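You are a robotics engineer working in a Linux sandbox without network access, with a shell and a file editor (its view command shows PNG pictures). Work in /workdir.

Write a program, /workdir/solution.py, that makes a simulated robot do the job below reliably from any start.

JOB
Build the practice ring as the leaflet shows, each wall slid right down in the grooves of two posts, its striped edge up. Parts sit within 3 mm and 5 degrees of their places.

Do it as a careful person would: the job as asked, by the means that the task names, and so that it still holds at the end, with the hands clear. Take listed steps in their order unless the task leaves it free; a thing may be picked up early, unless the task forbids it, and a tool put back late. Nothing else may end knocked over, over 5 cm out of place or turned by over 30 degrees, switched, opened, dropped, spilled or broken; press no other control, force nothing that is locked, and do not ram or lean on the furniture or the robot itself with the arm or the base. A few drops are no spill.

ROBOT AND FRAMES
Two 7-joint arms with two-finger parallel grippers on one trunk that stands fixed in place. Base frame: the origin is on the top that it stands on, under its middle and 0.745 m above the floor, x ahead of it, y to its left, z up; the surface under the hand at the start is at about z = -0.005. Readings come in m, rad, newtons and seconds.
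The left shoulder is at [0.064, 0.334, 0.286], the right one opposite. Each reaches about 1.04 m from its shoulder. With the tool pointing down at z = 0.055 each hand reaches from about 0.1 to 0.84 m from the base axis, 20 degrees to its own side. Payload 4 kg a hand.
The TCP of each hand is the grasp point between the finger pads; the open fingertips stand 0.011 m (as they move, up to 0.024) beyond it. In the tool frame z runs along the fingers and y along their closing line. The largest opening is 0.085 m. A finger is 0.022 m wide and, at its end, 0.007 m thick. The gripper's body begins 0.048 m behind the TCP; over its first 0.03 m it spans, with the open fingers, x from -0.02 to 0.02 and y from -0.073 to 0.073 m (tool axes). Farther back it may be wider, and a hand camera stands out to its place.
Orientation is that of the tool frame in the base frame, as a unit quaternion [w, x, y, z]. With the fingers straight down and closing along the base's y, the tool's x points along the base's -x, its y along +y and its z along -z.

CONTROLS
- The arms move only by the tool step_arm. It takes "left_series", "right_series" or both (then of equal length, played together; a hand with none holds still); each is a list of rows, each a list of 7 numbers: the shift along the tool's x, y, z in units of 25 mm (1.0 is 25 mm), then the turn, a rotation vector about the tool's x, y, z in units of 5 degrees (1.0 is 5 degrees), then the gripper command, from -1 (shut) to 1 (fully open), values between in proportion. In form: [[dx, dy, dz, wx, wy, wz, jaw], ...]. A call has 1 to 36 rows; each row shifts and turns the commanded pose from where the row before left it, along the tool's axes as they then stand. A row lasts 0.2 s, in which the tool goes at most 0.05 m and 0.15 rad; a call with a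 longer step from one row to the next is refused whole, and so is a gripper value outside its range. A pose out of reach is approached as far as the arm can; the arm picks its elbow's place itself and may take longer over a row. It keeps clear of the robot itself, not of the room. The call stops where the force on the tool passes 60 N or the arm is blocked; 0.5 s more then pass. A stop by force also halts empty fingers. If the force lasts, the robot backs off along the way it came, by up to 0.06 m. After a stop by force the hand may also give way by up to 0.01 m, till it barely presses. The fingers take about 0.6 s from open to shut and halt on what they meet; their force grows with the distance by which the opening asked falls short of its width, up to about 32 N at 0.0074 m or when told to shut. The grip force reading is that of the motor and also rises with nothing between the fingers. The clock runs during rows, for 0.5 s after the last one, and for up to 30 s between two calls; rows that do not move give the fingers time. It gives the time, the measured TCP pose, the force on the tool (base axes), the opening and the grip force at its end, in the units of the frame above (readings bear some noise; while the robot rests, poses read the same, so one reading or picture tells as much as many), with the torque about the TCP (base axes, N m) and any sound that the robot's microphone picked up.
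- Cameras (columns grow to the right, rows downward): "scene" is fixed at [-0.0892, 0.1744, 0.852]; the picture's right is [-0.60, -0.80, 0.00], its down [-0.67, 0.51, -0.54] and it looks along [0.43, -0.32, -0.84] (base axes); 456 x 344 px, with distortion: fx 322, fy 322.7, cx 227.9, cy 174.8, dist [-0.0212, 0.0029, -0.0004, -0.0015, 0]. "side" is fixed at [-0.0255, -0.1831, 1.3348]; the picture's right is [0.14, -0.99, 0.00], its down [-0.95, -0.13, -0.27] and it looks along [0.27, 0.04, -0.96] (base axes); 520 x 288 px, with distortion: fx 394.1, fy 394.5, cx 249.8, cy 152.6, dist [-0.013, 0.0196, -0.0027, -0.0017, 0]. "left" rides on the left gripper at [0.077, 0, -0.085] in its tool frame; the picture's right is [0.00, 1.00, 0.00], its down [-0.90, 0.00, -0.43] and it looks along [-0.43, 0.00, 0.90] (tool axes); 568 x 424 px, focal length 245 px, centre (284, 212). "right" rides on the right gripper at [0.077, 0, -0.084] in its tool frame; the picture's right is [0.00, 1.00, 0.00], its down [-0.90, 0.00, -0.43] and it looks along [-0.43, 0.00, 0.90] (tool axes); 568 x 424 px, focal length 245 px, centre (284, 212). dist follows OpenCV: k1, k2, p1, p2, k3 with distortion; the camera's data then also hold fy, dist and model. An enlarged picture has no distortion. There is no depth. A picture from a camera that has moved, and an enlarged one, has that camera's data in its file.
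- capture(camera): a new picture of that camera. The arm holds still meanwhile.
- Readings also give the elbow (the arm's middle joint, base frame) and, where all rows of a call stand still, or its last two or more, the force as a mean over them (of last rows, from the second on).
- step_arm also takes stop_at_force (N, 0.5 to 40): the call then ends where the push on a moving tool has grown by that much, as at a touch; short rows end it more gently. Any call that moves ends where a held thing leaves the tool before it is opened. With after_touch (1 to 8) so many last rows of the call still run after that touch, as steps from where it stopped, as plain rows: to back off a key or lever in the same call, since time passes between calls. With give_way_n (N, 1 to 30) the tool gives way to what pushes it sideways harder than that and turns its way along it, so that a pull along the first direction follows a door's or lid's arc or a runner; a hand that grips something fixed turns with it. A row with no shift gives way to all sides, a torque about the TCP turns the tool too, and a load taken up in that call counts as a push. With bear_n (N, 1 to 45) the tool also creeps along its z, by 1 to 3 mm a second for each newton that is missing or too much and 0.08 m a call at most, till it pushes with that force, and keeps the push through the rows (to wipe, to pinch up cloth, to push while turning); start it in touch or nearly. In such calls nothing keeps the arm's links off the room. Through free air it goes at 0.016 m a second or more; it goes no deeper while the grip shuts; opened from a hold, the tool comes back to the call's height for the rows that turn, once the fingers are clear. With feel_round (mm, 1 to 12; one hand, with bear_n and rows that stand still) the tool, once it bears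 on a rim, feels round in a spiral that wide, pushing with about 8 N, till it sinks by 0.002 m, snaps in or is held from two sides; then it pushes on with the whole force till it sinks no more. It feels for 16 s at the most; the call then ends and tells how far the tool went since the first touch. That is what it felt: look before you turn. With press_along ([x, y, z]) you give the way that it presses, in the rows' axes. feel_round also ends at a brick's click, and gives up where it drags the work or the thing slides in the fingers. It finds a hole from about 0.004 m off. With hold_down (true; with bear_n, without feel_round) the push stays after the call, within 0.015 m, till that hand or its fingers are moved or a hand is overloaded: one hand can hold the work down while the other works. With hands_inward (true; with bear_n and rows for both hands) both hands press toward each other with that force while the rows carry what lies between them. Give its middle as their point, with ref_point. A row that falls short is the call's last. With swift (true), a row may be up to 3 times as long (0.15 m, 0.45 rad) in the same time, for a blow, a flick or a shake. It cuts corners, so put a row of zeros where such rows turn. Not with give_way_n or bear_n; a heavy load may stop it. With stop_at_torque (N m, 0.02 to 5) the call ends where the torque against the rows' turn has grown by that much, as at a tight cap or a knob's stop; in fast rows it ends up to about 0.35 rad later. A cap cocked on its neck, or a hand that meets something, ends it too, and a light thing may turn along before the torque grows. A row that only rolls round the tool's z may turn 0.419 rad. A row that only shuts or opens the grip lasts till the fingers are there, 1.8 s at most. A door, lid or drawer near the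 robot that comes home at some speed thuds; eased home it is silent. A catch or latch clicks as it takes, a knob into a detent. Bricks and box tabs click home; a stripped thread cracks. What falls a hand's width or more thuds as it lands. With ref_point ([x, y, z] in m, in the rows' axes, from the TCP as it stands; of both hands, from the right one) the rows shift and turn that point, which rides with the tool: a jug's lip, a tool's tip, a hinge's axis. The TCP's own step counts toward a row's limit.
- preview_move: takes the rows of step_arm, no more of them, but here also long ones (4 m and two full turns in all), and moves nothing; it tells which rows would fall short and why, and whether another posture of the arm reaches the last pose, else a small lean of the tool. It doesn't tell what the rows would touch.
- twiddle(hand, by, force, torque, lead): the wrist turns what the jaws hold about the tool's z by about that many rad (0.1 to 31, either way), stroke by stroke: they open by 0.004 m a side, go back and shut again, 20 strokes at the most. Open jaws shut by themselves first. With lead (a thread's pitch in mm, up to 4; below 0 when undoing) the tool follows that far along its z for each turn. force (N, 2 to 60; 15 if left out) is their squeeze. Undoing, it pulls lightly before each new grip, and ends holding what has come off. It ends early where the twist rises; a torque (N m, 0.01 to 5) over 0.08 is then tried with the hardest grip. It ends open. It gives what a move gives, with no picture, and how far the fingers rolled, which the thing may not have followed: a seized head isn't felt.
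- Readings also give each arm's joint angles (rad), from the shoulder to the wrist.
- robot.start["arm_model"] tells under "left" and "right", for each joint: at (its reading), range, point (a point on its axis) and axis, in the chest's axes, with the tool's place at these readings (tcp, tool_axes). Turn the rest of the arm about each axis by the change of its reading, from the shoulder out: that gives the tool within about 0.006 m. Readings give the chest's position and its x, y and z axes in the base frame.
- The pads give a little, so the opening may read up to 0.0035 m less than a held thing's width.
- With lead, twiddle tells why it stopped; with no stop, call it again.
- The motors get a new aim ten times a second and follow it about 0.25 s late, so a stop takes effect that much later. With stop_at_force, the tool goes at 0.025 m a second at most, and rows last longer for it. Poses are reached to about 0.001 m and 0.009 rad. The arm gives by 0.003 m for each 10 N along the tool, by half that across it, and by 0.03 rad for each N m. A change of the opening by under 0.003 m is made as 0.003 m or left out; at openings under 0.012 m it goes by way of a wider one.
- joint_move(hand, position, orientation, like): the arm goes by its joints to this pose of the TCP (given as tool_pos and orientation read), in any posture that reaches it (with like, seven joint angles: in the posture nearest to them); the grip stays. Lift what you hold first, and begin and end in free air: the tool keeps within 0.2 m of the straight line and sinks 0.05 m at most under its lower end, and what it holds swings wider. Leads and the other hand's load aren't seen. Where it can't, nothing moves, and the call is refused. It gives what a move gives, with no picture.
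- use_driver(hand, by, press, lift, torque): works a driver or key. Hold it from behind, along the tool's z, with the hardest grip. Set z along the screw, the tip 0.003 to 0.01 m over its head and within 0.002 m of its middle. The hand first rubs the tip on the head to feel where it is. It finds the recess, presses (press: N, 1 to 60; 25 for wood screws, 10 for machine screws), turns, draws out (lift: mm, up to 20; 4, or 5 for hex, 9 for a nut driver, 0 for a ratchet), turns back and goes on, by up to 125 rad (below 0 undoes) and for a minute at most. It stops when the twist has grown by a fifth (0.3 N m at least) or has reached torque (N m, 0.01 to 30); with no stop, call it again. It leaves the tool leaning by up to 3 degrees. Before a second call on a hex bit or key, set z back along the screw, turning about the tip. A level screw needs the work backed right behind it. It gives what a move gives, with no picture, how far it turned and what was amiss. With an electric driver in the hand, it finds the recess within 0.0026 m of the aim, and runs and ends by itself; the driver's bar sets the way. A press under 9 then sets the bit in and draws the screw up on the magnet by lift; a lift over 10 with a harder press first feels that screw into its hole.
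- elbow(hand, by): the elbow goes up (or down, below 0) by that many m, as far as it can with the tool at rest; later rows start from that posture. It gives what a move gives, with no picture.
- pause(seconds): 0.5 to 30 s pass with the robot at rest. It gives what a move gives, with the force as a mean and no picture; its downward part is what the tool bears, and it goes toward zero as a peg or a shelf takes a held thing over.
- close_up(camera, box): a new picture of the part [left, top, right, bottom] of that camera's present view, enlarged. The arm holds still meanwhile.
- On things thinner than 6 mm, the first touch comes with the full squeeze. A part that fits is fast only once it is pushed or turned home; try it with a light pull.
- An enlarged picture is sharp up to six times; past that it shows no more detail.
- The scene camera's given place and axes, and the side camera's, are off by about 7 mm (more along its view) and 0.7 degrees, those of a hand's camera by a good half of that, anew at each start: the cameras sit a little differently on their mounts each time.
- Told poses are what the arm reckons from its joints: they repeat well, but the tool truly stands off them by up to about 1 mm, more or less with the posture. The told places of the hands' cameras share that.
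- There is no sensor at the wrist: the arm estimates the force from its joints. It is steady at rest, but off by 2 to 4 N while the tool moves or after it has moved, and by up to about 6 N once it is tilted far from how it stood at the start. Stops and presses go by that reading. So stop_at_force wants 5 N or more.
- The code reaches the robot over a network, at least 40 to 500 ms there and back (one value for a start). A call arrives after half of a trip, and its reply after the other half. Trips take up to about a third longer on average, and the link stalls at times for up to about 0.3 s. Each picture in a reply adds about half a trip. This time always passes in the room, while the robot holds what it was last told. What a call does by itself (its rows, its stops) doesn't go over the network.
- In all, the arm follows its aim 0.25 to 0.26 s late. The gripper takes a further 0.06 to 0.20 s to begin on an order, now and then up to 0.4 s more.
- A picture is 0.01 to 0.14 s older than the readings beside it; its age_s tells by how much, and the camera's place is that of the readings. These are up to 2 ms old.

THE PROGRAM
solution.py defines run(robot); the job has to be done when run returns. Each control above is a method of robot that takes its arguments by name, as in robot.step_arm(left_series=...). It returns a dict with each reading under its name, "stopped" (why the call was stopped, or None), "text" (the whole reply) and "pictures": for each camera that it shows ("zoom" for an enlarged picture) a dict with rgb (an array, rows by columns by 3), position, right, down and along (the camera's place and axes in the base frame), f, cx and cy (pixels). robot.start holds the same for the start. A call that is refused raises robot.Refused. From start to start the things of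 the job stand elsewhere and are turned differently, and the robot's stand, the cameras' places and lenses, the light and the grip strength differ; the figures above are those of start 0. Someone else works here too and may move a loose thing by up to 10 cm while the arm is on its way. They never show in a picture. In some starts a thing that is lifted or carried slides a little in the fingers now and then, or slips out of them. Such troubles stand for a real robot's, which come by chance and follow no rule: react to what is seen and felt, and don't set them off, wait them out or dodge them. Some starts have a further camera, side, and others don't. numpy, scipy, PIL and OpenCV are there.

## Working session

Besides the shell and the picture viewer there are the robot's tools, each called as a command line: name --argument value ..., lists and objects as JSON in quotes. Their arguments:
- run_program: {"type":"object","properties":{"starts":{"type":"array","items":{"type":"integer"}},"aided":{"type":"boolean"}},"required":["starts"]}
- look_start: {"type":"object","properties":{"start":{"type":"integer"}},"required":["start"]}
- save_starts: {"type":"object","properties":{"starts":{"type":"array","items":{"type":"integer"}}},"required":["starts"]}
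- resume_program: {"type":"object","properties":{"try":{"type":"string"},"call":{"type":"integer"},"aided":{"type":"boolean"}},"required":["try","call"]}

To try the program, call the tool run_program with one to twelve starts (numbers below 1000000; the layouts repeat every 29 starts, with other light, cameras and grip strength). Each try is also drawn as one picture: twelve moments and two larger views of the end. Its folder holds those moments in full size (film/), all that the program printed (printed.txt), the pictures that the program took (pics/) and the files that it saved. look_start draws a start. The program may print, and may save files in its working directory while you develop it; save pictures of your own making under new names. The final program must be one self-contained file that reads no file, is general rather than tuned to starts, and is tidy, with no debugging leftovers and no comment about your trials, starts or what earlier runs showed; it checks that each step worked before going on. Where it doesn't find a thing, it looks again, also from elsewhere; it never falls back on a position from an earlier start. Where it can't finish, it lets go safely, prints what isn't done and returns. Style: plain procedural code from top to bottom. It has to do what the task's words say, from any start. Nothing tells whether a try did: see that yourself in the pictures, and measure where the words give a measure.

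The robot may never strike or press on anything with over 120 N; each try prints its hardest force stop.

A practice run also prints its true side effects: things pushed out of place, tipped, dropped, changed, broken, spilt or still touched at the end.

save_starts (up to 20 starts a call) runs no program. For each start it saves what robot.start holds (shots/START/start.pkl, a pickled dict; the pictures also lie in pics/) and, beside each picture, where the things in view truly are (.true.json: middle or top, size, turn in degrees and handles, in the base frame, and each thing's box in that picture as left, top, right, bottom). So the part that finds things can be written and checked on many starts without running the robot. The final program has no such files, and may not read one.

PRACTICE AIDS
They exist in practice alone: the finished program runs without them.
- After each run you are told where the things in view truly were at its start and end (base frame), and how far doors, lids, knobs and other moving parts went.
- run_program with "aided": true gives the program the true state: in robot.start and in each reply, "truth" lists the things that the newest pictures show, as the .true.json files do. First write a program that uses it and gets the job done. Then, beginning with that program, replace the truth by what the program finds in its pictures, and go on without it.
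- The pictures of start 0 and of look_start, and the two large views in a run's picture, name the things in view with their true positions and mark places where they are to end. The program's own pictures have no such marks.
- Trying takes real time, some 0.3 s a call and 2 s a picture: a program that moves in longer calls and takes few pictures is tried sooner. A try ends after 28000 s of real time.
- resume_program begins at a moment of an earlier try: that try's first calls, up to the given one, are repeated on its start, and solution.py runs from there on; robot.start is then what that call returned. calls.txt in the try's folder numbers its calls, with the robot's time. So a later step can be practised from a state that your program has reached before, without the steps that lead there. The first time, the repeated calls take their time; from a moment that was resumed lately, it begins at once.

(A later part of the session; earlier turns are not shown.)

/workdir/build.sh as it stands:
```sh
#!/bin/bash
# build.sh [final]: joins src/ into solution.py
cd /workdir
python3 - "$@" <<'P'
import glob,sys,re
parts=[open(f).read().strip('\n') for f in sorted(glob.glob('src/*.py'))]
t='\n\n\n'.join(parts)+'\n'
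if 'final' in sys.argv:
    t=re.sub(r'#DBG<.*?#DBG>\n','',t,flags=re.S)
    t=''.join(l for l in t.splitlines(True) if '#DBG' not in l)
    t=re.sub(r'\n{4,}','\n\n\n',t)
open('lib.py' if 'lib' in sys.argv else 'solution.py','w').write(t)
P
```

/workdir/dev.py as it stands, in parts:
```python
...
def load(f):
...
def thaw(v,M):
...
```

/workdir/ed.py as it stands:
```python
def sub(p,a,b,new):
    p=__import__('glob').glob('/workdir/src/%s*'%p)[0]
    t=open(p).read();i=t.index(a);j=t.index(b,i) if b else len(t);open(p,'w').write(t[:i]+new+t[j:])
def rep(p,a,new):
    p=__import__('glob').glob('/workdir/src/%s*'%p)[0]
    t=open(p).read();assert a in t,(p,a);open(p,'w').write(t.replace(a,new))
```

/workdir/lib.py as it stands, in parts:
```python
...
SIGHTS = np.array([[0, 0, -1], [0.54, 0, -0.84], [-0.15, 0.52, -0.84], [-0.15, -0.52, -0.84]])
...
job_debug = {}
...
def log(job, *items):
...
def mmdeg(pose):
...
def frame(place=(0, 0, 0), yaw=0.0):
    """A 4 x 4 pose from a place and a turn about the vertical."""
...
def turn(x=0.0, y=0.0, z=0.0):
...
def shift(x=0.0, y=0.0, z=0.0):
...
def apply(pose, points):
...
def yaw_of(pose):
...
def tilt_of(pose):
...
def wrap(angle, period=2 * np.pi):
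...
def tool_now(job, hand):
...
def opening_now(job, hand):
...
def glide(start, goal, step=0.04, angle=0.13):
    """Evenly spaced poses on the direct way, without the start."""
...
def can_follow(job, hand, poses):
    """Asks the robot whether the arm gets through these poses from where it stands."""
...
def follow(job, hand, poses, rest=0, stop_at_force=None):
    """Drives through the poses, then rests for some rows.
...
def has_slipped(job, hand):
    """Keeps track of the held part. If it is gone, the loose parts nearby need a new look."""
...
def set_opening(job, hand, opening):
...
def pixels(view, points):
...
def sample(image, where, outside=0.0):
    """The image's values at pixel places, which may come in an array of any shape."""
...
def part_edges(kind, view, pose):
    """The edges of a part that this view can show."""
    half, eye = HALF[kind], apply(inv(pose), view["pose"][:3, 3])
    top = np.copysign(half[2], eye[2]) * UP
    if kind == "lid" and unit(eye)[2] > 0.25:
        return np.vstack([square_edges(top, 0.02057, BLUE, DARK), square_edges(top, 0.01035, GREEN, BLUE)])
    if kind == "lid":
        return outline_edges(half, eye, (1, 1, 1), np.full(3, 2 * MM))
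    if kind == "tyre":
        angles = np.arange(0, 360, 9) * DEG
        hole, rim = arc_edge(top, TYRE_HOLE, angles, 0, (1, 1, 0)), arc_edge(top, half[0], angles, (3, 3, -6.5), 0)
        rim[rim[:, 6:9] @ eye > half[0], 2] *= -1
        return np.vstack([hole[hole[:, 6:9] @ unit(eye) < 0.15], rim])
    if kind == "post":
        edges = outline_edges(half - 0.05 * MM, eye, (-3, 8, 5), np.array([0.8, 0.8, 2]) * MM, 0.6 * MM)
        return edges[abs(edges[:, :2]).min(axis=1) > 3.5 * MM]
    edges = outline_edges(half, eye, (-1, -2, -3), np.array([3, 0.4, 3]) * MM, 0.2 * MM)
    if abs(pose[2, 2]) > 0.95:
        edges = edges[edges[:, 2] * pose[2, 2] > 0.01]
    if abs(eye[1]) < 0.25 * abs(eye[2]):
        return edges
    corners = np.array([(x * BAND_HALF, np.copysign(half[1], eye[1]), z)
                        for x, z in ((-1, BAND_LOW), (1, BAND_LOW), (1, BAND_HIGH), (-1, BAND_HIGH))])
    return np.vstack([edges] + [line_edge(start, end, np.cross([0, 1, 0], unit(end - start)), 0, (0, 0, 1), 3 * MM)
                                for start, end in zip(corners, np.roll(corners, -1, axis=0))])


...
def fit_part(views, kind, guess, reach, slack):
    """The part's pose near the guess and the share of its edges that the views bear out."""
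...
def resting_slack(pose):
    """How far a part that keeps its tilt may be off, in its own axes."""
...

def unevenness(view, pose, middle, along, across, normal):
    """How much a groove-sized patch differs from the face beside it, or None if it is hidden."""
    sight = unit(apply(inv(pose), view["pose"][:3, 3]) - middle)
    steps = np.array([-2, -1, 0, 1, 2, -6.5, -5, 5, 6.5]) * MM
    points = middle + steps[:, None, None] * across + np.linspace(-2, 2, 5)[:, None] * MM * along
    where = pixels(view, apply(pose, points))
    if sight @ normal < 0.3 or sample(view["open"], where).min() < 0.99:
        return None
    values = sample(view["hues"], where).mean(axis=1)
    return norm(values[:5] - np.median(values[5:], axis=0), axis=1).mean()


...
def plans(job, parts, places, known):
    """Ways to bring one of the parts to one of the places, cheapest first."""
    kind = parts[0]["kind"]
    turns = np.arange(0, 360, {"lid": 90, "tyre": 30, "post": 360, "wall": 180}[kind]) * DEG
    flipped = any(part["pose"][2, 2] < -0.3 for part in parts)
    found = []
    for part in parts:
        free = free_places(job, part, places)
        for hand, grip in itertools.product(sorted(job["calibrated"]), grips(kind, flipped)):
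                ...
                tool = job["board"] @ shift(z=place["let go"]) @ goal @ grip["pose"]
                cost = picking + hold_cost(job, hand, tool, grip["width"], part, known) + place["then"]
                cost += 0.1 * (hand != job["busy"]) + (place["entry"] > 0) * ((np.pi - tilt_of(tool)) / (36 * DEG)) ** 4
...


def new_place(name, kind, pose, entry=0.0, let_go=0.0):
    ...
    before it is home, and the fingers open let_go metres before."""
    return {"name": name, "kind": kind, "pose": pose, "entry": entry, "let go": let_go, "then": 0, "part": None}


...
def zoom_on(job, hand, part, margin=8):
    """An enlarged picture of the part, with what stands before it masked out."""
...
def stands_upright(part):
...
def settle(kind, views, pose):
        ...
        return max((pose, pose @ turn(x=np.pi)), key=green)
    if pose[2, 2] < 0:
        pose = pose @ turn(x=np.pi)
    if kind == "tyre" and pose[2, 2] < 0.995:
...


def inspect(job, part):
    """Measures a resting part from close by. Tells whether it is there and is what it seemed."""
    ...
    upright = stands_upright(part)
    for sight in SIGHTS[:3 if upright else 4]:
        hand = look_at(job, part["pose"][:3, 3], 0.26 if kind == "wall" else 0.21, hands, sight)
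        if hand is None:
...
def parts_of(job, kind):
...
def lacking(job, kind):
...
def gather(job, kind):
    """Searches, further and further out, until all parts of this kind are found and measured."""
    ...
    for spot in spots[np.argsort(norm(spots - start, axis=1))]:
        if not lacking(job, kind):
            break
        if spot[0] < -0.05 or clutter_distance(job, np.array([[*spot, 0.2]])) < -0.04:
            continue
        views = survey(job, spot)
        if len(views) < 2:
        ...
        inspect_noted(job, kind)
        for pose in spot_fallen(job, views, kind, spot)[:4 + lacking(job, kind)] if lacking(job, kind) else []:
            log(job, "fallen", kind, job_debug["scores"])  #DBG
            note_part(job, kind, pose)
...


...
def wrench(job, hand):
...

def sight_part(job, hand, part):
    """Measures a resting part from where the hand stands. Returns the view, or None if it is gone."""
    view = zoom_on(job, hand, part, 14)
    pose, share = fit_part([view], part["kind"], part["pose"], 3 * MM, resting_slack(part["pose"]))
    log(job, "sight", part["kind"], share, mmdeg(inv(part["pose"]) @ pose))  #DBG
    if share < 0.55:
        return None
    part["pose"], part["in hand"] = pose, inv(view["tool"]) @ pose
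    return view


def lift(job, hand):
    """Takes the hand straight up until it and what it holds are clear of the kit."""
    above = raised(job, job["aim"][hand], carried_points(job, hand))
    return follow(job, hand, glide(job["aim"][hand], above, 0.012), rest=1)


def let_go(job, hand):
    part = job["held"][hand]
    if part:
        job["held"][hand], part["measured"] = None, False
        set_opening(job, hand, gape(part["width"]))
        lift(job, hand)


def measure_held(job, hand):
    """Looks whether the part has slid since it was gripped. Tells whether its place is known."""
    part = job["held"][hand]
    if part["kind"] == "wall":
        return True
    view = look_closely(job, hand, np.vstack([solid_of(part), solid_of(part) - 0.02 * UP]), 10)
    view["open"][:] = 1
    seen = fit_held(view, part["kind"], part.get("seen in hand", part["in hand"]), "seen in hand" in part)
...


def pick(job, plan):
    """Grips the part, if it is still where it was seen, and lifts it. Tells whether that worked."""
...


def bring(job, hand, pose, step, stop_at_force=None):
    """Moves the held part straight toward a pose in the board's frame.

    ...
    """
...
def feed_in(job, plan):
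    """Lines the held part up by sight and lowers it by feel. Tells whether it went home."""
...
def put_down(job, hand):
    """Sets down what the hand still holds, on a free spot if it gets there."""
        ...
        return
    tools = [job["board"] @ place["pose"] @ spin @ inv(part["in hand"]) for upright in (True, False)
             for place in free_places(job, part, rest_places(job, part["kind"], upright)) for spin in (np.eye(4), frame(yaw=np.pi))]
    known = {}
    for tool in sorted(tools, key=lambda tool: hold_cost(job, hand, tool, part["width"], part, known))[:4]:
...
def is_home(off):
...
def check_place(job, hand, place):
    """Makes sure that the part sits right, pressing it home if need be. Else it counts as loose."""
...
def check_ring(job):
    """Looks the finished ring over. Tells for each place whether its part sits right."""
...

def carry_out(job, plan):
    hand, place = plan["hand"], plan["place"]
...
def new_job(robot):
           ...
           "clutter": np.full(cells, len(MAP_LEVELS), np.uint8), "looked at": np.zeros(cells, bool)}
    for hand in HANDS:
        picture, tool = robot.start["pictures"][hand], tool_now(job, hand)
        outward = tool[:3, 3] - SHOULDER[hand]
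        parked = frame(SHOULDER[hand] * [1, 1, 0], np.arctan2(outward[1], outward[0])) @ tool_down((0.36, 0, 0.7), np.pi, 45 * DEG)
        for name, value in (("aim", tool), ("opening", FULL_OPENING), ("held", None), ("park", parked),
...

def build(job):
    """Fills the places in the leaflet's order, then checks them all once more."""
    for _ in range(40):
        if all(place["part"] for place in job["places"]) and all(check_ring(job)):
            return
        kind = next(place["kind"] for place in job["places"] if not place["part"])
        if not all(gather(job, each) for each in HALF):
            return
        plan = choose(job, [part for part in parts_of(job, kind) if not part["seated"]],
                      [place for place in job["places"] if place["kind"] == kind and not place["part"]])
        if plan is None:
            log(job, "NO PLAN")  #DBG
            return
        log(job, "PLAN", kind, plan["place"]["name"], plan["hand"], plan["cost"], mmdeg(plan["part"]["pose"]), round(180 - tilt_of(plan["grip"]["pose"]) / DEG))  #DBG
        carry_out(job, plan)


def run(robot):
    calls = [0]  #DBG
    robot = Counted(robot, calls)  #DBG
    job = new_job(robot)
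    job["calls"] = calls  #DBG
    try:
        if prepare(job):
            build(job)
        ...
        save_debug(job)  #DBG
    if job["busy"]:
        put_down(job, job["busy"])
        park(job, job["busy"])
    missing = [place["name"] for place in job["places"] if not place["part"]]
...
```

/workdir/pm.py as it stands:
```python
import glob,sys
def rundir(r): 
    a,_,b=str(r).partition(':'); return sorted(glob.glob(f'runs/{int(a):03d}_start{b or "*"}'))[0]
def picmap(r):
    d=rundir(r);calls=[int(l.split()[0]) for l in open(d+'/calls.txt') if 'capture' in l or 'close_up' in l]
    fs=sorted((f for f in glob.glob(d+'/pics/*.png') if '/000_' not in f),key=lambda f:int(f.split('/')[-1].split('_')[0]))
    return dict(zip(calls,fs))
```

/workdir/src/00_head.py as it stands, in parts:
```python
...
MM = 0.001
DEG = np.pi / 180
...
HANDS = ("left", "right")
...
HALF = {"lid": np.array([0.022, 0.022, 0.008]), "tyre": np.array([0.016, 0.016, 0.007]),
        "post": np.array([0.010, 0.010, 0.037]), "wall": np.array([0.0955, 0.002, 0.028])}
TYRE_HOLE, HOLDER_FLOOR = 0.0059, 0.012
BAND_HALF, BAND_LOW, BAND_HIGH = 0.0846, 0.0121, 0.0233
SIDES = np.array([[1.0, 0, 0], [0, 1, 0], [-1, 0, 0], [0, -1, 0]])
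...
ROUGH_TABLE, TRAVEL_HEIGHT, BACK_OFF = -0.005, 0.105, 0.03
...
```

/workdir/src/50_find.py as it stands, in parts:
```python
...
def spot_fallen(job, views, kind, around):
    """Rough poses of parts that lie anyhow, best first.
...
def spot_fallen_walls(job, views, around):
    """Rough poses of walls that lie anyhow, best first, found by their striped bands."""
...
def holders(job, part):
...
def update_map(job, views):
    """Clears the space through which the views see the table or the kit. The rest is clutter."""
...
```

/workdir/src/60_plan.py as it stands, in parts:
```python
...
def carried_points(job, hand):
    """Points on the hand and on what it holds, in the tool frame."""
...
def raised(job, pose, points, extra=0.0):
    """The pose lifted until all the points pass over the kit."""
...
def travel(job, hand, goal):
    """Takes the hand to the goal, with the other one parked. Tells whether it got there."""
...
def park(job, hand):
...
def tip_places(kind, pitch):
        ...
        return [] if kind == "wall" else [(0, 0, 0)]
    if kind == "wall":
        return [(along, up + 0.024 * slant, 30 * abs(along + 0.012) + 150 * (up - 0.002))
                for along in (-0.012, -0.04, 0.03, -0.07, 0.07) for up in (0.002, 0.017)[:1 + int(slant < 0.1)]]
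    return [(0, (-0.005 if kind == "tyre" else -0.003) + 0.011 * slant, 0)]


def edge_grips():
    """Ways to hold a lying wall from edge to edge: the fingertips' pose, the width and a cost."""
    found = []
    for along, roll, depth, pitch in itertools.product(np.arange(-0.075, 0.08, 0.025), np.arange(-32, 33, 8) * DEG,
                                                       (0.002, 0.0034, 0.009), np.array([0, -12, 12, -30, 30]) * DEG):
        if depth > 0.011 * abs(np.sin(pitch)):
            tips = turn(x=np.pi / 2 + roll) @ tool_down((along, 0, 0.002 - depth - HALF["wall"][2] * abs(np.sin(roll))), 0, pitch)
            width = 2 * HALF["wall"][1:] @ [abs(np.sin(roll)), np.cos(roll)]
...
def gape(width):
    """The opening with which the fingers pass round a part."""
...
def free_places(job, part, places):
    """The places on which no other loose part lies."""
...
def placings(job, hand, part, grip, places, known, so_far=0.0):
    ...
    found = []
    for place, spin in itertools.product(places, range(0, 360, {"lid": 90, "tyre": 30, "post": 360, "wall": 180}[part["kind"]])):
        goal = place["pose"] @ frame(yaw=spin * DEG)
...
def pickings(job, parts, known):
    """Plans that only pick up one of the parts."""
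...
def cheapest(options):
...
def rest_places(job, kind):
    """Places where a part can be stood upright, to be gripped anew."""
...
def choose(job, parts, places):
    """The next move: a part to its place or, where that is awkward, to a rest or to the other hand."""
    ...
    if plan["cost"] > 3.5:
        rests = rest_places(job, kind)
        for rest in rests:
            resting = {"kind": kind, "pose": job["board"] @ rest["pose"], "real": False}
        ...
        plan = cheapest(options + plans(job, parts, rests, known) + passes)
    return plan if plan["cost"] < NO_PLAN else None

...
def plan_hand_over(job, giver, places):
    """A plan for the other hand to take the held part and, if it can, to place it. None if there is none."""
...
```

```bash
cd /workdir && python3 - <<'E'
from ed import *
sub('80','def sight_part','def measure_held','''def sight_part(job, hand, part):
    """Measures a part that keeps still from where the hand stands. Tells whether it was seen."""
    if hand not in job["calibrated"]:
        return False
    view = zoom_on(job, hand, part, 14)
    slack = np.repeat([1.5 * MM, 0.005], 3) if holders(job, part) else resting_slack(part["pose"])
    pose, share = fit_part([view], part["kind"], part["pose"], 3 * MM, slack)
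    log(job, "sight", part["kind"], share, mmdeg(inv(part["pose"]) @ pose))  #DBG
    if share < 0.55:
        return False
    part["pose"] = pose
    if job["held"][hand]:
        part["in hand"] = inv(view["tool"]) @ pose
    return True


def lift(job, hand, back=0.0):
    """Takes the hand back along its fingers, then up until it and what it holds are clear of the kit."""
    start = job["aim"][hand]
    away = start @ shift(z=-back)
    return follow(job, hand, glide(start, away, 0.012) + glide(away, raised(job, away, carried_points(job, hand)), 0.012), rest=1)


def let_go(job, hand, back=BACK_OFF):
    part = job["held"][hand]
    if part:
        job["held"][hand], part["measured"] = None, False
        set_opening(job, hand, gape(part["width"]))
        lift(job, hand, back)


''')
sub('80','def pick(','def bring','''def reach_for(job, hand, tool):
    """Moves the open fingers round a part. Tells whether they got there without touching."""
    before = tool @ shift(z=-BACK_OFF)
    way = glide(job["aim"][hand], before, 0.01) + glide(before, tool, 0.01)
    return can_follow(job, hand, way) and follow(job, hand, way, rest=2, stop_at_force=9)


def close_on(job, hand, width):
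    """Shuts the fingers. Tells whether they hold something of this width, and opens them if not."""
    set_opening(job, hand, 0)
    log(job, "gripped", opening_now(job, hand), width, wrench(job, hand))  #DBG
    if abs(opening_now(job, hand) - width) < 2.4 * MM + 0.02 * width:
        return True
    set_opening(job, hand, gape(width))
    return False


def note_held(job, plan):
    """Notes that the hand holds the part, and measures how."""
    hand, part = plan["hand"], plan["part"]
    job["held"][hand], part["width"], part["in hand"] = part, plan["grip"]["width"], inv(plan["grip"]["pose"])
    part["pose"] = tool_now(job, hand) @ part["in hand"]
    part.pop("seen in hand", None)
    sight_part(job, hand, part)
    measure_held(job, hand)


def pick(job, plan):
    """Grips the part, if it is still where it was seen, and lifts it. Tells whether that worked."""
    hand, part, grip = plan["hand"], plan["part"], plan["grip"]
    job["opening"][hand] = gape(grip["width"])
    if not travel(job, hand, raised(job, part["pose"] @ grip["pose"] @ shift(z=-BACK_OFF), carried_points(job, hand))):
        job["failed"].append((hand, part["pose"] @ grip["pose"]))
        return False
    part["measured"] = False
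    if not sight_part(job, hand, part):
        return False
    tool, part["came from"] = part["pose"] @ grip["pose"], part["pose"]
    if not reach_for(job, hand, tool):
        job["failed"].append((hand, tool))
    elif sight_part(job, hand, part) and norm((part["pose"] @ grip["pose"] - tool)[:3, 3]) < 3 * MM:
        if close_on(job, hand, grip["width"]):
            note_held(job, plan)
            return lift(job, hand) and measure_held(job, hand)
        job["failed"].append((hand, tool))
    lift(job, hand, BACK_OFF)
    return False


def hand_over(job, giver, places):
    """Passes the held part to the other hand. Returns the plan for that hand, or None."""
    part = job["held"][giver]
    for _ in range(3):
        plan, in_hand = plan_hand_over(job, giver, places), part["in hand"]
        if plan: log(job, "PLAN pass", plan["place"] and plan["place"]["name"], plan["hand"], plan["cost"], mmdeg(plan["meeting"]))  #DBG
        if not (plan and travel(job, giver, plan["meeting"] @ inv(in_hand)) and measure_held(job, giver)):
            return None
        if part["in hand"] is in_hand:
            break
    taker, grip = plan["hand"], plan["grip"]
    job["opening"][taker] = gape(grip["width"])
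    taken = travel(job, taker, part["pose"] @ grip["pose"] @ shift(z=-0.08))
    if taken:
        sight_part(job, taker, part)
        taken = (reach_for(job, taker, part["pose"] @ grip["pose"]) and not has_slipped(job, giver)
                 and close_on(job, taker, grip["width"]))
        if not taken:
            lift(job, taker, 0.08)
    if taken:
        let_go(job, giver, 0.08)
        note_held(job, plan)
    park(job, giver if taken else taker)
    job["busy"] = taker if taken else giver
    return plan if taken and not has_slipped(job, taker) else None


''')
rep('80','''    if part["kind"] == "wall":
        return True
''','''    if part["kind"] == "wall" or hand not in job["calibrated"]:
        return True
''')
sub('80','    tools = [job["board"] @ place["pose"] @ spin','    known = {}','''    rests = [job["board"] @ place["pose"] @ frame(yaw=spin)
             for place in free_places(job, part, rest_places(job, part["kind"])) for spin in (0, np.pi)]
    tools = [pose @ inv(part["in hand"]) for pose in rests + [part["came from"]]]
''')
sub('80','def carry_out',None,'''def carry_out(job, plan, places):
    if not pick(job, plan):
        plan = None
    for _ in range(2):
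        if plan and not plan["place"]:
            plan = hand_over(job, plan["hand"], places)
    if plan and plan["place"]:
        hand, place = plan["hand"], plan["place"]
        if feed_in(job, plan):
            let_go(job, hand)
            if place["name"]:
                place["part"] = plan["part"]
                check_place(job, hand, place)
        elif job["held"][hand]:
            job["failed"].append((hand, plan["tool"]))
    for hand in HANDS:
        put_down(job, hand)


def note_seated(job):
    """Counts a loose part that is found sitting in a place of its own kind as placed."""
    for place in job["places"]:
        for part in parts_of(job, place["kind"]):
            off = inv(job["board"] @ place["pose"]) @ part["pose"]
            spin = wrap(yaw_of(off), SAME_TURN[part["kind"]] * DEG) * (part["kind"] != "tyre") - yaw_of(off)
            if not place["part"] and not part["seated"] and is_home(off @ frame(yaw=spin)):
                place["part"], part["seated"] = part, True
                log(job, "DROP adopted", place["name"])  #DBG
''')
rep('60','{"lid": 90, "tyre": 30, "post": 360, "wall": 180}[part["kind"]]','SAME_TURN[part["kind"]]')
rep('00','TYRE_HOLE,','SAME_TURN = {"lid": 90, "tyre": 30, "post": 360, "wall": 180}\nTYRE_HOLE,')
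sub('90','def build','def run','''def build(job):
    """Fills the places in the leaflet's order, then checks them all once more."""
    checks = 0
    for _ in range(40):
        if not all(gather(job, kind) for kind in HALF):
            return
        note_seated(job)
        empty = [place for place in job["places"] if not place["part"]]
        if not empty:
            checks += 1
            if checks > 2 or all(check_ring(job)):
                return
            continue
        places = [place for place in empty if place["kind"] == empty[0]["kind"]]
        loose = [part for part in parts_of(job, empty[0]["kind"]) if not part["seated"]]
        plan = choose(job, [part for part in loose if not stands_upright(part)], places) or choose(job, loose, places)
        if plan is None:
            log(job, "NO PLAN")  #DBG
            return
        log(job, "PLAN", plan["part"]["kind"], plan["place"]["name"] if plan["place"] else "None pass", plan["hand"], plan["cost"], mmdeg(plan["part"]["pose"]), mmdeg(plan["grip"]["pose"]).round())  #DBG
        carry_out(job, plan, places)


''')
rep('90','''    if job["busy"]:
        put_down(job, job["busy"])
        park''','''    for hand in HANDS:
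        put_down(job, hand)
    if job["busy"]:
        park''')
sub('70','    if pose[2, 2] < 0:\n','def inspect(','''    if kind == "wall":
        def stripes(option):
            band = np.linspace((-BAND_HALF, 0, BAND_LOW + 4 * MM), (BAND_HALF, 0, BAND_HIGH - 4 * MM), 60)
            return max(stripe_strength(view, option, band) for view in views)
        best = max((pose, pose @ turn(x=np.pi)), key=stripes)
        job_debug["stripes"] = (round(stripes(pose), 2), round(stripes(pose @ turn(x=np.pi)), 2))  #DBG
        return pose if stripes(pose) > 0.15 else best if stripes(best) > 0.15 and len(views) > 2 else None
    if pose[2, 2] < 0:
        pose = pose @ turn(x=np.pi)
    return pose @ frame(yaw=np.arctan2(pose[2, 1], pose[2, 0])) if pose[2, 2] < 0.995 else pose


''')
rep('70','''        for pose in spot_fallen(job, views, kind, spot)[:4 + lacking(job, kind)] if lacking(job, kind) else []:
''','''        if not lacking(job, kind):
            break
        fallen = spot_fallen_walls(job, views, spot) if kind == "wall" else spot_fallen(job, views, kind, spot)
        for pose in fallen[:4 + lacking(job, kind)]:
''')
sub('70','    if kind == "wall":\n        def stripes','    if pose[2, 2] < 0:\n','''    if kind == "wall":
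        options = [pose, pose @ turn(x=np.pi)][:1 + (len(views) > 2)]
        job_debug["stripes"] = [round(max(stripiness(view, option) for view in views), 2) for option in options]  #DBG
        return next((option for option in options if any(stripiness(view, option) > 0.15 for view in views)), None)
''')
rep('55','def unevenness','''def stripiness(view, pose):
    """How strongly the brightness swings along a wall's band, at the stripes' pitch."""
    along = np.linspace(-BAND_HALF, BAND_HALF, 80, endpoint=False)
    side = np.copysign(HALF["wall"][1], apply(inv(pose), view["pose"][:3, 3])[1])
    where = pixels(view, apply(pose, [(x, side, (BAND_LOW + BAND_HIGH) / 2) for x in along]))
    light, seen = sample(view["hues"], where)[:, 2], sample(view["open"], where) > 0.99
    return abs(np.fft.rfft((light - np.median(light)) * seen)[STRIPES]) / max(20, seen.sum() / 2)


def unevenness''')
rep('00','BAND_HALF, BAND_LOW, BAND_HIGH = 0.0846, 0.0121, 0.0233','BAND_HALF, BAND_LOW, BAND_HIGH, STRIPES = 0.0846, 0.0121, 0.0233, 10')
E
./build.sh lib; cat > t16.py <<'E'
# replay wall fits
from dev import *
from pm import *
import pickle
for r in sys.argv[1:]:
    M=picmap(r);F=pickle.load(open(rundir(r)+'/fits.pkl','rb'));out=[]
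    for f in F:
        if f['kind']!='wall': continue
        V=[thaw(v,M) for v in f['views']];p,s=fit_part(V,'wall',f['guess'],f['reach'],f['slack'])
        e=apply(inv(p),V[0]['pose'][:3,3])
        out.append('%s%d %.2f>%.2f %s a%.0f s%.2f/%.2f'%(f['by'][:2],V[0]['call'],f['share'],s,mmdeg(inv(f['pose'])@p)[:3].round(1),np.degrees(np.arctan2(abs(e[1]),e[2])),stripiness(V[0],p),stripiness(V[0],p@turn(x=np.pi))))
    print(r,' | '.join(out))
E
python3 t16.py 12:7 12:12
```

```text
12:7 <g79 0.98>0.98 [0. 0. 0.] a2 s0.03/0.02 | <g83 1.00>1.00 [ 0. -0.  0.] a2 s0.05/0.01 | <g87 1.00>1.00 [ 0. -0. -0.] a2 s0.01/0.02 | <g91 1.00>1.00 [-0. -0.  0.] a2 s0.02/0.05 | si300 1.00>1.00 [-0. -0.  0.] a1 s0.00/0.01 | si303 0.87>0.87 [0. 0. 0.] a2 s0.02/0.00 | si305 0.75>0.75 [0. 0. 0.] a1 s0.02/0.01 | mi318 0.75>0.84 [ 0.1  0.  -0.1] a38 s0.58/0.01 | si322 1.00>1.00 [0. 0. 0.] a1 s0.00/0.00 | si325 0.98>0.98 [-0.  0.  0.] a2 s0.00/0.02 | si327 0.78>0.78 [ 0.  0. -0.] a2 s0.02/0.03 | mi340 0.73>0.82 [-0.1  0.  -0.1] a38 s0.53/0.01 | si344 1.00>1.00 [-0.  0.  0.] a1 s0.01/0.00 | si347 0.97>0.97 [ 0. -0.  0.] a1 s0.01/0.02 | si349 0.78>0.78 [0. 0. 0.] a1 s0.02/0.01 | mi366 0.80>0.88 [-0.4 -0.  -0. ] a38 s0.52/0.01 | si370 0.94>0.94 [ 0. -0.  0.] a1 s0.01/0.00 | si373 0.79>0.79 [0. 0. 0.] a2 s0.01/0.01 | si375 0.30>0.30 [ 0. -0.  0.] a2 s0.03/0.05 | mi390 0.82>0.91 [-0.   0.  -0.1] a39 s0.57/0.02 | mi406 0.42>0.81 [ 0.3  0.  -0.9] a25 s0.58/0.51 | mi408 0.88>0.88 [-0.2  0.  -0.5] a23 s0.56/0.01 | mi410 0.78>0.95 [ 0.2  0.  -0.3] a22 s0.54/0.02 | mi412 0.91>0.96 [-0.1  0.  -0.2] a24 s0.54/0.01 | mi423 0.82>0.90 [-0.2  0.  -0. ] a39 s0.54/0.01
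12:12 <g100 1.00>1.00 [-0.  0.  0.] a2 s0.02/0.01 | <g104 1.00>1.00 [0. 0. 0.] a2 s0.03/0.00 | <g108 1.00>1.00 [0. 0. 0.] a2 s0.02/0.01 | <g112 1.00>1.00 [0. 0. 0.] a2 s0.03/0.01 | <g308 1.00>1.00 [0. 0. 0.] a2 s0.01/0.02 | <g312 1.00>1.00 [ 0. -0. -0.] a2 s0.01/0.01 | si475 0.99>0.99 [0. 0. 0.] a0 s0.01/0.00 | si478 0.92>0.92 [0. 0. 0.] a0 s0.01/0.01 | si480 1.00>1.00 [0. 0. 0.] a0 s0.02/0.02 | <g485 1.00>1.00 [ 0. -0.  0.] a2 s0.04/0.02 | <g489 0.99>0.99 [0. 0. 0.] a2 s0.03/0.00 | <g493 1.00>1.00 [ 0. -0.  0.] a2 s0.03/0.01 | <g512 0.99>0.99 [0. 0. 0.] a3 s0.04/0.02 | si518 1.00>1.00 [-0. -0. -0.] a0 s0.01/0.01 | si521 0.92>0.92 [0. 0. 0.] a1 s0.01/0.00 | si523 1.00>1.00 [0. 0. 0.] a1 s0.01/0.02 | mi537 0.78>0.84 [ 0.  0. -0.] a37 s0.54/0.01 | si551 0.97>0.97 [-0.  0.  0.] a0 s0.01/0.00 | si554 0.96>0.96 [0. 0. 0.] a0 s0.01/0.00 | si556 0.85>0.85 [0. 0. 0.] a1 s0.04/0.03 | mi570 0.73>0.80 [ 0.3 -0.  -0.1] a37 s0.60/0.01 | si575 1.00>1.00 [-0.  0. -0.] a0 s0.02/0.01 | si578 0.99>0.99 [ 0. -0. -0.] a0 s0.01/0.01 | si580 0.90>0.90 [0. 0. 0.] a0 s0.02/0.02 | mi594 0.76>0.82 [-0.  0. -0.] a37 s0.53/0.01 | si598 0.95>0.95 [0. 0. 0.] a0 s0.02/0.01 | si601 0.93>0.93 [ 0. -0.  0.] a1 s0.01/0.01 | si603 0.82>0.82 [0. 0. 0.] a1 s0.04/0.03 | mi618 0.81>0.82 [ 0.2  0.  -0.1] a38 s0.57/0.02 | mi635 0.00>0.28 [0.4 0.  0.8] a27 s0.39/0.39 | mi637 0.78>0.93 [-0.2  0.  -0.4] a23 s0.57/0.01 | mi639 0.89>0.89 [ 0.3  0.  -0.5] a22 s0.56/0.02 | mi641 0.89>0.93 [-0.1  0.  -0.2] a25 s0.51/0.01 | mi658 0.76>0.86 [-0.  0. -0.] a37 s0.52/0.01
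```

```bash
cd /workdir && python3 - <<'E'
from ed import *
sub('55','def stripiness','def unevenness','''def shows_stripes(view, pose):
    """Whether the brightness swings along a wall's band as the stripes make it."""
    eye = apply(inv(pose), view["pose"][:3, 3])
    band = [(x, np.copysign(HALF["wall"][1], eye[1]), (BAND_LOW + BAND_HIGH) / 2)
            for x in np.linspace(-BAND_HALF, BAND_HALF, 80, endpoint=False)]
    where = pixels(view, apply(pose, band))
    light, seen = sample(view["hues"], where)[:, 2], sample(view["open"], where) > 0.99
    if seen.sum() < 30 or abs(eye[1]) < 0.25 * abs(eye[2]):
        return False
    return abs(np.fft.rfft((light - light[seen].mean()) * seen)[STRIPES]) > 0.1 * seen.sum()


''')
sub('70','        job_debug["stripes"] = [','    if pose[2, 2] < 0:\n','''        return next((option for option in options if any(shows_stripes(view, option) for view in views)), None)
''')
rep('70','''    for sight in SIGHTS[:3 if upright else 4]:
''','''    sights = [SIGHTS[0], *sorted(SIGHTS[1:], key=lambda sight: -abs(sight @ part["pose"][:3, 1]) * (kind == "wall"))]
    for sight in sights[:3 if upright else 4]:
''')
sub('80','def pick(','def hand_over','''def pick(job, plan):
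    """Grips the part, if it is still where it was seen, and lifts it. Tells whether that worked."""
    hand, part, grip = plan["hand"], plan["part"], plan["grip"]
    job["opening"][hand] = gape(grip["width"])
    tool = part["pose"] @ grip["pose"]
    if travel(job, hand, raised(job, tool @ shift(z=-BACK_OFF), carried_points(job, hand))):
        part["measured"] = False
        if sight_part(job, hand, part):
            tool, part["came from"] = part["pose"] @ grip["pose"], part["pose"]
            if (reach_for(job, hand, tool) and sight_part(job, hand, part)
                    and norm((part["pose"] @ grip["pose"] - tool)[:3, 3]) < 3 * MM and close_on(job, hand, grip["width"])):
                note_held(job, plan)
                return lift(job, hand) and measure_held(job, hand)
            lift(job, hand, BACK_OFF)
    job["failed"].append((hand, tool))
    return False


''')
E
./build.sh lib; python3 m.py 12:7 3 0.7 370 373 375 d
cat > h2.py <<'E'

# ---- test harness: opens the fingers at a random point of some carries
_swing, _find_way, _has = swing, find_way, has_slipped
HARNESS = {"left": None, "count": {}, "rng": None}

def find_way(job, hand, goal):
    way, part = _find_way(job, hand, goal), job["held"][hand]
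    HARNESS["left"] = None
    if way and part:
        HARNESS["rng"] = HARNESS["rng"] or np.random.default_rng(int(job["robot"].start["pictures"]["left"]["rgb"].sum()) + SEED)
        n, p = DROPS.get(part["kind"], (0, 0))
        if HARNESS["count"].get(part["kind"], 0) < n and HARNESS["rng"].random() < p and goal[2, 3] < 0.2 and part["came from"][2, 2] > 0.99:
            HARNESS["left"] = HARNESS["rng"].uniform(0, len(way) - 1)
    return way

def swing(job, hand, pose, joints):
    part = job["held"][hand]
    if part and HARNESS["left"] is not None:
        if HARNESS["left"] < 1:
            rest = glide(job["aim"][hand], pose, 0.01)
            follow(job, hand, rest[:int(HARNESS["left"] * len(rest))])
            HARNESS["left"] = None
            HARNESS["count"][part["kind"]] = HARNESS["count"].get(part["kind"], 0) + 1
            set_opening(job, hand, part["width"] + 0.008); set_opening(job, hand, 0)
            import pickle
            pickle.dump({k: v for k, v in job.items() if k not in ("robot", "room")}, open("drop%d.pkl" % job["calls"][0], "wb"))
            return False
        HARNESS["left"] -= 1
    return _swing(job, hand, pose, joints)
E
(cat lib.py; echo 'SEED, DROPS = 0, {"wall": (3, 0.6)}'; cat h2.py) > solution.py
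```

```text
(no output)
```

View /workdir/v/a.png

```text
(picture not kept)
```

```bash
cd /workdir && cat > t17.py <<'E'
# offline: plan for each fallen wall of run 14 on its own
from dev import *
from pm import *
import pickle,time
for s in (0,2,5,25):
    r='14:%d'%s;D=pickle.load(open(rundir(r)+'/drops.pkl','rb'));old=pickle.load(open(f'v/fallen{s}.pkl','rb'))
    for k,d in enumerate(D):
        j=pickle.loads(d['job']);p=old[k];j['parts'].append(p);M=picmap(r);update_map(j,[thaw(v,M) for v in d['views']]);t=time.time()
        plan=choose(j,[p],j['places'][6:])
        if not plan: print(s,k,'NO PLAN',round(tilt_of(p['pose'])/DEG));continue
        print(s,k,round(tilt_of(p['pose'])/DEG),plan['hand'],plan['place'] and plan['place']['name'],round(plan['cost'],1),mmdeg(plan['grip']['pose']).round(),round(time.time()-t,1),end=' ')
        for _ in range(2):
            if not plan or plan['place']: break
            h=plan['hand'];j['held']={x:None for x in HANDS};j['held'][h]=p;p['in hand']=inv(plan['grip']['pose']);p['width']=plan['grip']['width'];t=time.time()
            plan=plan_hand_over(j,h,j['places'][6:])
            print('->',plan and (plan['place'] and plan['place']['name'],float(round(plan['cost'],1)),mmdeg(plan['grip']['pose'])[:1].round().tolist(),mmdeg(plan['meeting'])[:3].round().tolist()),round(time.time()-t,1),end=' ')
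        print()
E
python3 t17.py
```

```text
0 0 95 right None 7.5 [50. 17.  0. 90. -0. -0.] 23.3 -> ('wall 4', 1.8, [-12.0], [360.0, 0.0, 149.0]) 2.7 
0 1 40 right wall 1 2.1 [ 12.  -0.  25. 180.  -0.   0.] 10.7 
0 2 42 right wall 1 2.2 [-12.   0.  25.   0. 180.   0.] 10.1 
0 3 91 left None 6.8 [-50. -11.   0.   0. 127. 127.] 24.5 -> ('wall 1', 1.7, [12.0], [360.0, 0.0, 152.0]) 2.7 
2 0 67 right None 7.5 [-25. -11.   0. -90.  -0.   0.] 30.4 -> ('wall 2', 2.5, [40.0], [280.0, 120.0, 152.0]) 2.7 
2 1 90 left None 7.4 [-21.  11.   0.  90.  -9.  -9.] 28.9 -> ('wall 2', 2.7, [45.0], [280.0, -120.0, 174.0]) 2.2 
2 2 96 right None 7.5 [  50.   17.   -0.   -0.  127. -127.] 28.7 -> ('wall 4', 1.8, [-12.0], [280.0, 120.0, 174.0]) 3.2 
2 3 99 left None 7.0 [ 50. -11.   0.   0. 127. 127.] 25.7 -> ('wall 2', 1.6, [-12.0], [360.0, -120.0, 152.0]) 2.9 
5 0 90 right None 7.6 [  25.   17.   -0.   -0.  127. -127.] 12.5 -> (None, 9.8, [-29.0], [360.0, -120.0, 195.0]) 0.8 -> ('wall 1', 1.6, [40.0], [360.0, -120.0, 189.0]) 2.3 
5 1 88 right None 7.5 [ 50. -17.   0.   0. 127. 127.] 12.7 -> (None, 10.0, [-12.0], [360.0, -120.0, 252.0]) 1.8 -> ('wall 4', 6.3, [31.0], [280.0, -120.0, 344.0]) 22.2 
5 2 NO PLAN 91
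5 3 85 right None 7.7 [ 25. -17.   0.   0. 127. 127.] 11.6 -> (None, 9.9, [-29.0], [360.0, -120.0, 197.0]) 0.9 -> ('wall 4', 3.2, [7.0], [280.0, -120.0, 323.0]) 4.0 
25 0 2 left wall 4 0.3 [-12.   0.  25.   0. 180.   0.] 5.4 
25 1 105 left None 7.9 [-50.   7.  -1.  82.  -0.  -0.] 19.5 -> ('wall 2', 2.2, [12.0], [280.0, 0.0, 171.0]) 2.7 
25 2 36 right None 9.8 [ 50.   4.   1. 106.  -0.  -0.] 23.6 -> ('wall 4', 2.1, [-17.0], [360.0, 120.0, 161.0]) 2.5 
```

```bash
cd /workdir && python3 - <<'E'
from ed import *
rep('55','edges = edges[edges[:, 2] * pose[2, 2] > 0.01]','edges = edges[(edges[:, 2] * pose[2, 2] > 0.01) | (abs(edges[:, 4]) > 0.5)]')
sub('60','        rests = rest_places(job, kind)\n        for rest','    return plan if plan["cost"] < NO','''        onward = {}
        for first in plans(job, parts, rest_places(job, kind), known):
            rest = first["place"]
            if id(rest) not in onward:
                resting = {"kind": kind, "pose": job["board"] @ rest["pose"], "real": False}
                onward[id(rest)] = cheapest(plans(job, [resting], places, known))["cost"]
            options.append(dict(first, cost=first["cost"] + 1.5 + onward[id(rest)]))
        plan = cheapest(options + [dict(first, cost=first["cost"] + 6) for first in pickings(job, parts, known)])
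''')
rep('60',' + place["then"]','')
rep('60',' "then": 0,','')
E
./build.sh lib;(cat lib.py; echo 'SEED, DROPS = 0, {"wall": (3, 0.6)}'; cat h2.py) > solution.py; nproc
```

```text
2
```

run_program --starts '[0,5,11]'

```text
start 0: the program ran to its end; ended at 1916 s after 1110 calls; force stops 18, the hardest at 349 N; side effects: gearbox leaflet was pushed out of place; picture: runs/015_start0/film.png
truly, at the start (base frame, m): practice ring board middle [0.383, -0.1, 0.015], turned -73.0 degrees; corner post middle [0.14, 0.1, 0.032], turned -128.0 degrees; ring wall middle [0.463, -0.264, 0.035], turned 1.0 degrees; corner post middle [0.041, 0.093, 0.032], turned 53.0 degrees; ring wall middle [0.464, -0.3, 0.035], turned 1.0 degrees; corner post middle [0.218, 0.038, 0.032], turned -148.0 degrees; ring wall middle [0.465, -0.336, 0.035], turned 1.0 degrees; corner post middle [0.219, 0.125, 0.032], turned -2.0 degrees; ring wall middle [0.466, -0.372, 0.035], turned 1.0 degrees; pit lid middle [0.41, 0.17, 0.003], turned -20.0 degrees; small yellow tyre middle [0.348, 0.109, 0.002], turned 100.0 degrees; leaflet middle [0.617, -0.018, 0.128], turned -75.0 degrees; wall holder middle [0.464, -0.318, 0.008], turned -89.0 degrees; steel thumb nut middle [0.316, 0.264, 0.002], turned 105.0 degrees; white gear middle [0.245, 0.276, 0.003], turned -75.0 degrees; steel thumb nut middle [0.302, 0.317, 0.002], turned 105.0 degrees
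truly, at the end (base frame, m): practice ring board middle [0.359, -0.114, 0.015], turned -69.0 degrees; corner post middle [0.23, -0.056, 0.036], turned -69.0 degrees; ring wall middle [0.265, -0.149, 0.041], turned -69.0 degrees; corner post middle [0.418, 0.015, 0.036], turned -159.0 degrees; ring wall middle [0.453, -0.078, 0.041], turned 111.0 degrees; corner post middle [0.488, -0.172, 0.036], turned 111.0 degrees; ring wall middle [0.323, -0.02, 0.041], turned 21.0 degrees; corner post middle [0.3, -0.243, 0.036], turned 21.0 degrees; ring wall middle [0.395, -0.207, 0.041], turned 21.0 degrees; pit lid middle [0.41, -0.094, 0.007], turned -69.0 degrees; small yellow tyre middle [0.337, -0.058, 0.02], turned 30.0 degrees
The ring is built.

start 5: the program ran to its end; ended at 866 s after 548 calls; force stops 0; side effects: none; picture: runs/015_start5/film.png
truly, at the start (base frame, m): practice ring board middle [0.44, -0.444, 0.019], turned -135.0 degrees; corner post middle [0.233, -0.395, 0.036], turned -31.0 degrees; ring wall middle [0.566, -0.613, 0.039], turned 19.0 degrees; corner post middle [0.223, -0.332, 0.036], turned 130.0 degrees; ring wall middle [0.578, -0.647, 0.039], turned 19.0 degrees; corner post middle [0.338, -0.27, 0.036], turned -27.0 degrees; ring wall middle [0.589, -0.681, 0.039], turned 19.0 degrees; corner post middle [0.282, -0.256, 0.036], turned -31.0 degrees; ring wall middle [0.601, -0.715, 0.039], turned 19.0 degrees; pit lid middle [0.439, -0.19, 0.007], turned -50.0 degrees; small yellow tyre middle [0.458, -0.075, 0.006], turned 15.0 degrees; wall holder middle [0.584, -0.664, 0.012], turned -71.0 degrees; leaflet middle [0.381, 0.206, 0.132], turned -52.0 degrees; steel thumb nut middle [0.352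, -0.07, 0.006], turned 128.0 degrees; steel thumb nut middle [0.318, -0.027, 0.006], turned 128.0 degrees; white gear middle [0.283, -0.087, 0.007], turned -52.0 degrees
truly, at the end (base frame, m): practice ring board middle [0.44, -0.444, 0.019], turned -135.0 degrees; corner post middle [0.442, -0.302, 0.04], turned -136.0 degrees; ring wall middle [0.5, -0.579, 0.013], turned 45.0 degrees; corner post middle [0.582, -0.445, 0.04], turned 135.0 degrees; ring wall middle [0.371, -0.373, 0.045], turned 44.0 degrees; corner post middle [0.44, -0.585, 0.04], turned 44.0 degrees; ring wall middle [0.512, -0.374, 0.045], turned 135.0 degrees; corner post middle [0.299, -0.443, 0.04], turned -44.0 degrees; ring wall middle [0.37, -0.514, 0.045], turned 135.0 degrees; pit lid middle [0.479, -0.482, 0.011], turned -135.0 degrees; small yellow tyre middle [0.484, -0.402, 0.024], turned -30.0 degrees
Not in place: wall 3

start 11: the program ran to its end; ended at 1327 s after 724 calls; force stops 0; side effects: none; picture: runs/015_start11/film.png
truly, at the start (base frame, m): practice ring board middle [0.351, 0.078, 0.018], turned -86.0 degrees; corner post middle [0.099, 0.191, 0.035], turned -44.0 degrees; ring wall middle [0.255, -0.105, 0.038], turned -5.0 degrees; corner post middle [0.162, 0.363, 0.035], turned -80.0 degrees; ring wall middle [0.252, -0.141, 0.038], turned -5.0 degrees; corner post middle [0.174, 0.237, 0.035], turned -153.0 degrees; ring wall middle [0.249, -0.177, 0.038], turned -5.0 degrees; corner post middle [0.339, 0.273, 0.035], turned 20.0 degrees; ring wall middle [0.246, -0.213, 0.038], turned -5.0 degrees; pit lid middle [0.39, 0.32, 0.006], turned -95.0 degrees; small yellow tyre middle [0.182, -0.031, 0.005], turned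 67.0 degrees; leaflet middle [0.604, 0.101, 0.131], turned -87.0 degrees; wall holder middle [0.251, -0.159, 0.011], turned -95.0 degrees; steel thumb nut middle [0.371, 0.446, 0.005], turned 94.0 degrees
truly, at the end (base frame, m): practice ring board middle [0.351, 0.078, 0.018], turned -85.0 degrees; corner post middle [0.443, 0.185, 0.039], turned -176.0 degrees; ring wall middle [0.343, 0.178, 0.044], turned -176.0 degrees; corner post middle [0.458, -0.014, 0.039], turned 95.0 degrees; ring wall middle [0.45, 0.085, 0.044], turned -86.0 degrees; corner post middle [0.243, 0.17, 0.039], turned -86.0 degrees; ring wall middle [0.359, -0.022, 0.044], turned 4.0 degrees; corner post middle [0.26, -0.029, 0.039], turned 5.0 degrees; ring wall middle [0.252, 0.07, 0.044], turned 95.0 degrees; pit lid middle [0.406, 0.082, 0.01], turned -86.0 degrees; small yellow tyre middle [0.347, 0.138, 0.023], turned -17.0 degrees
The ring is built.
```

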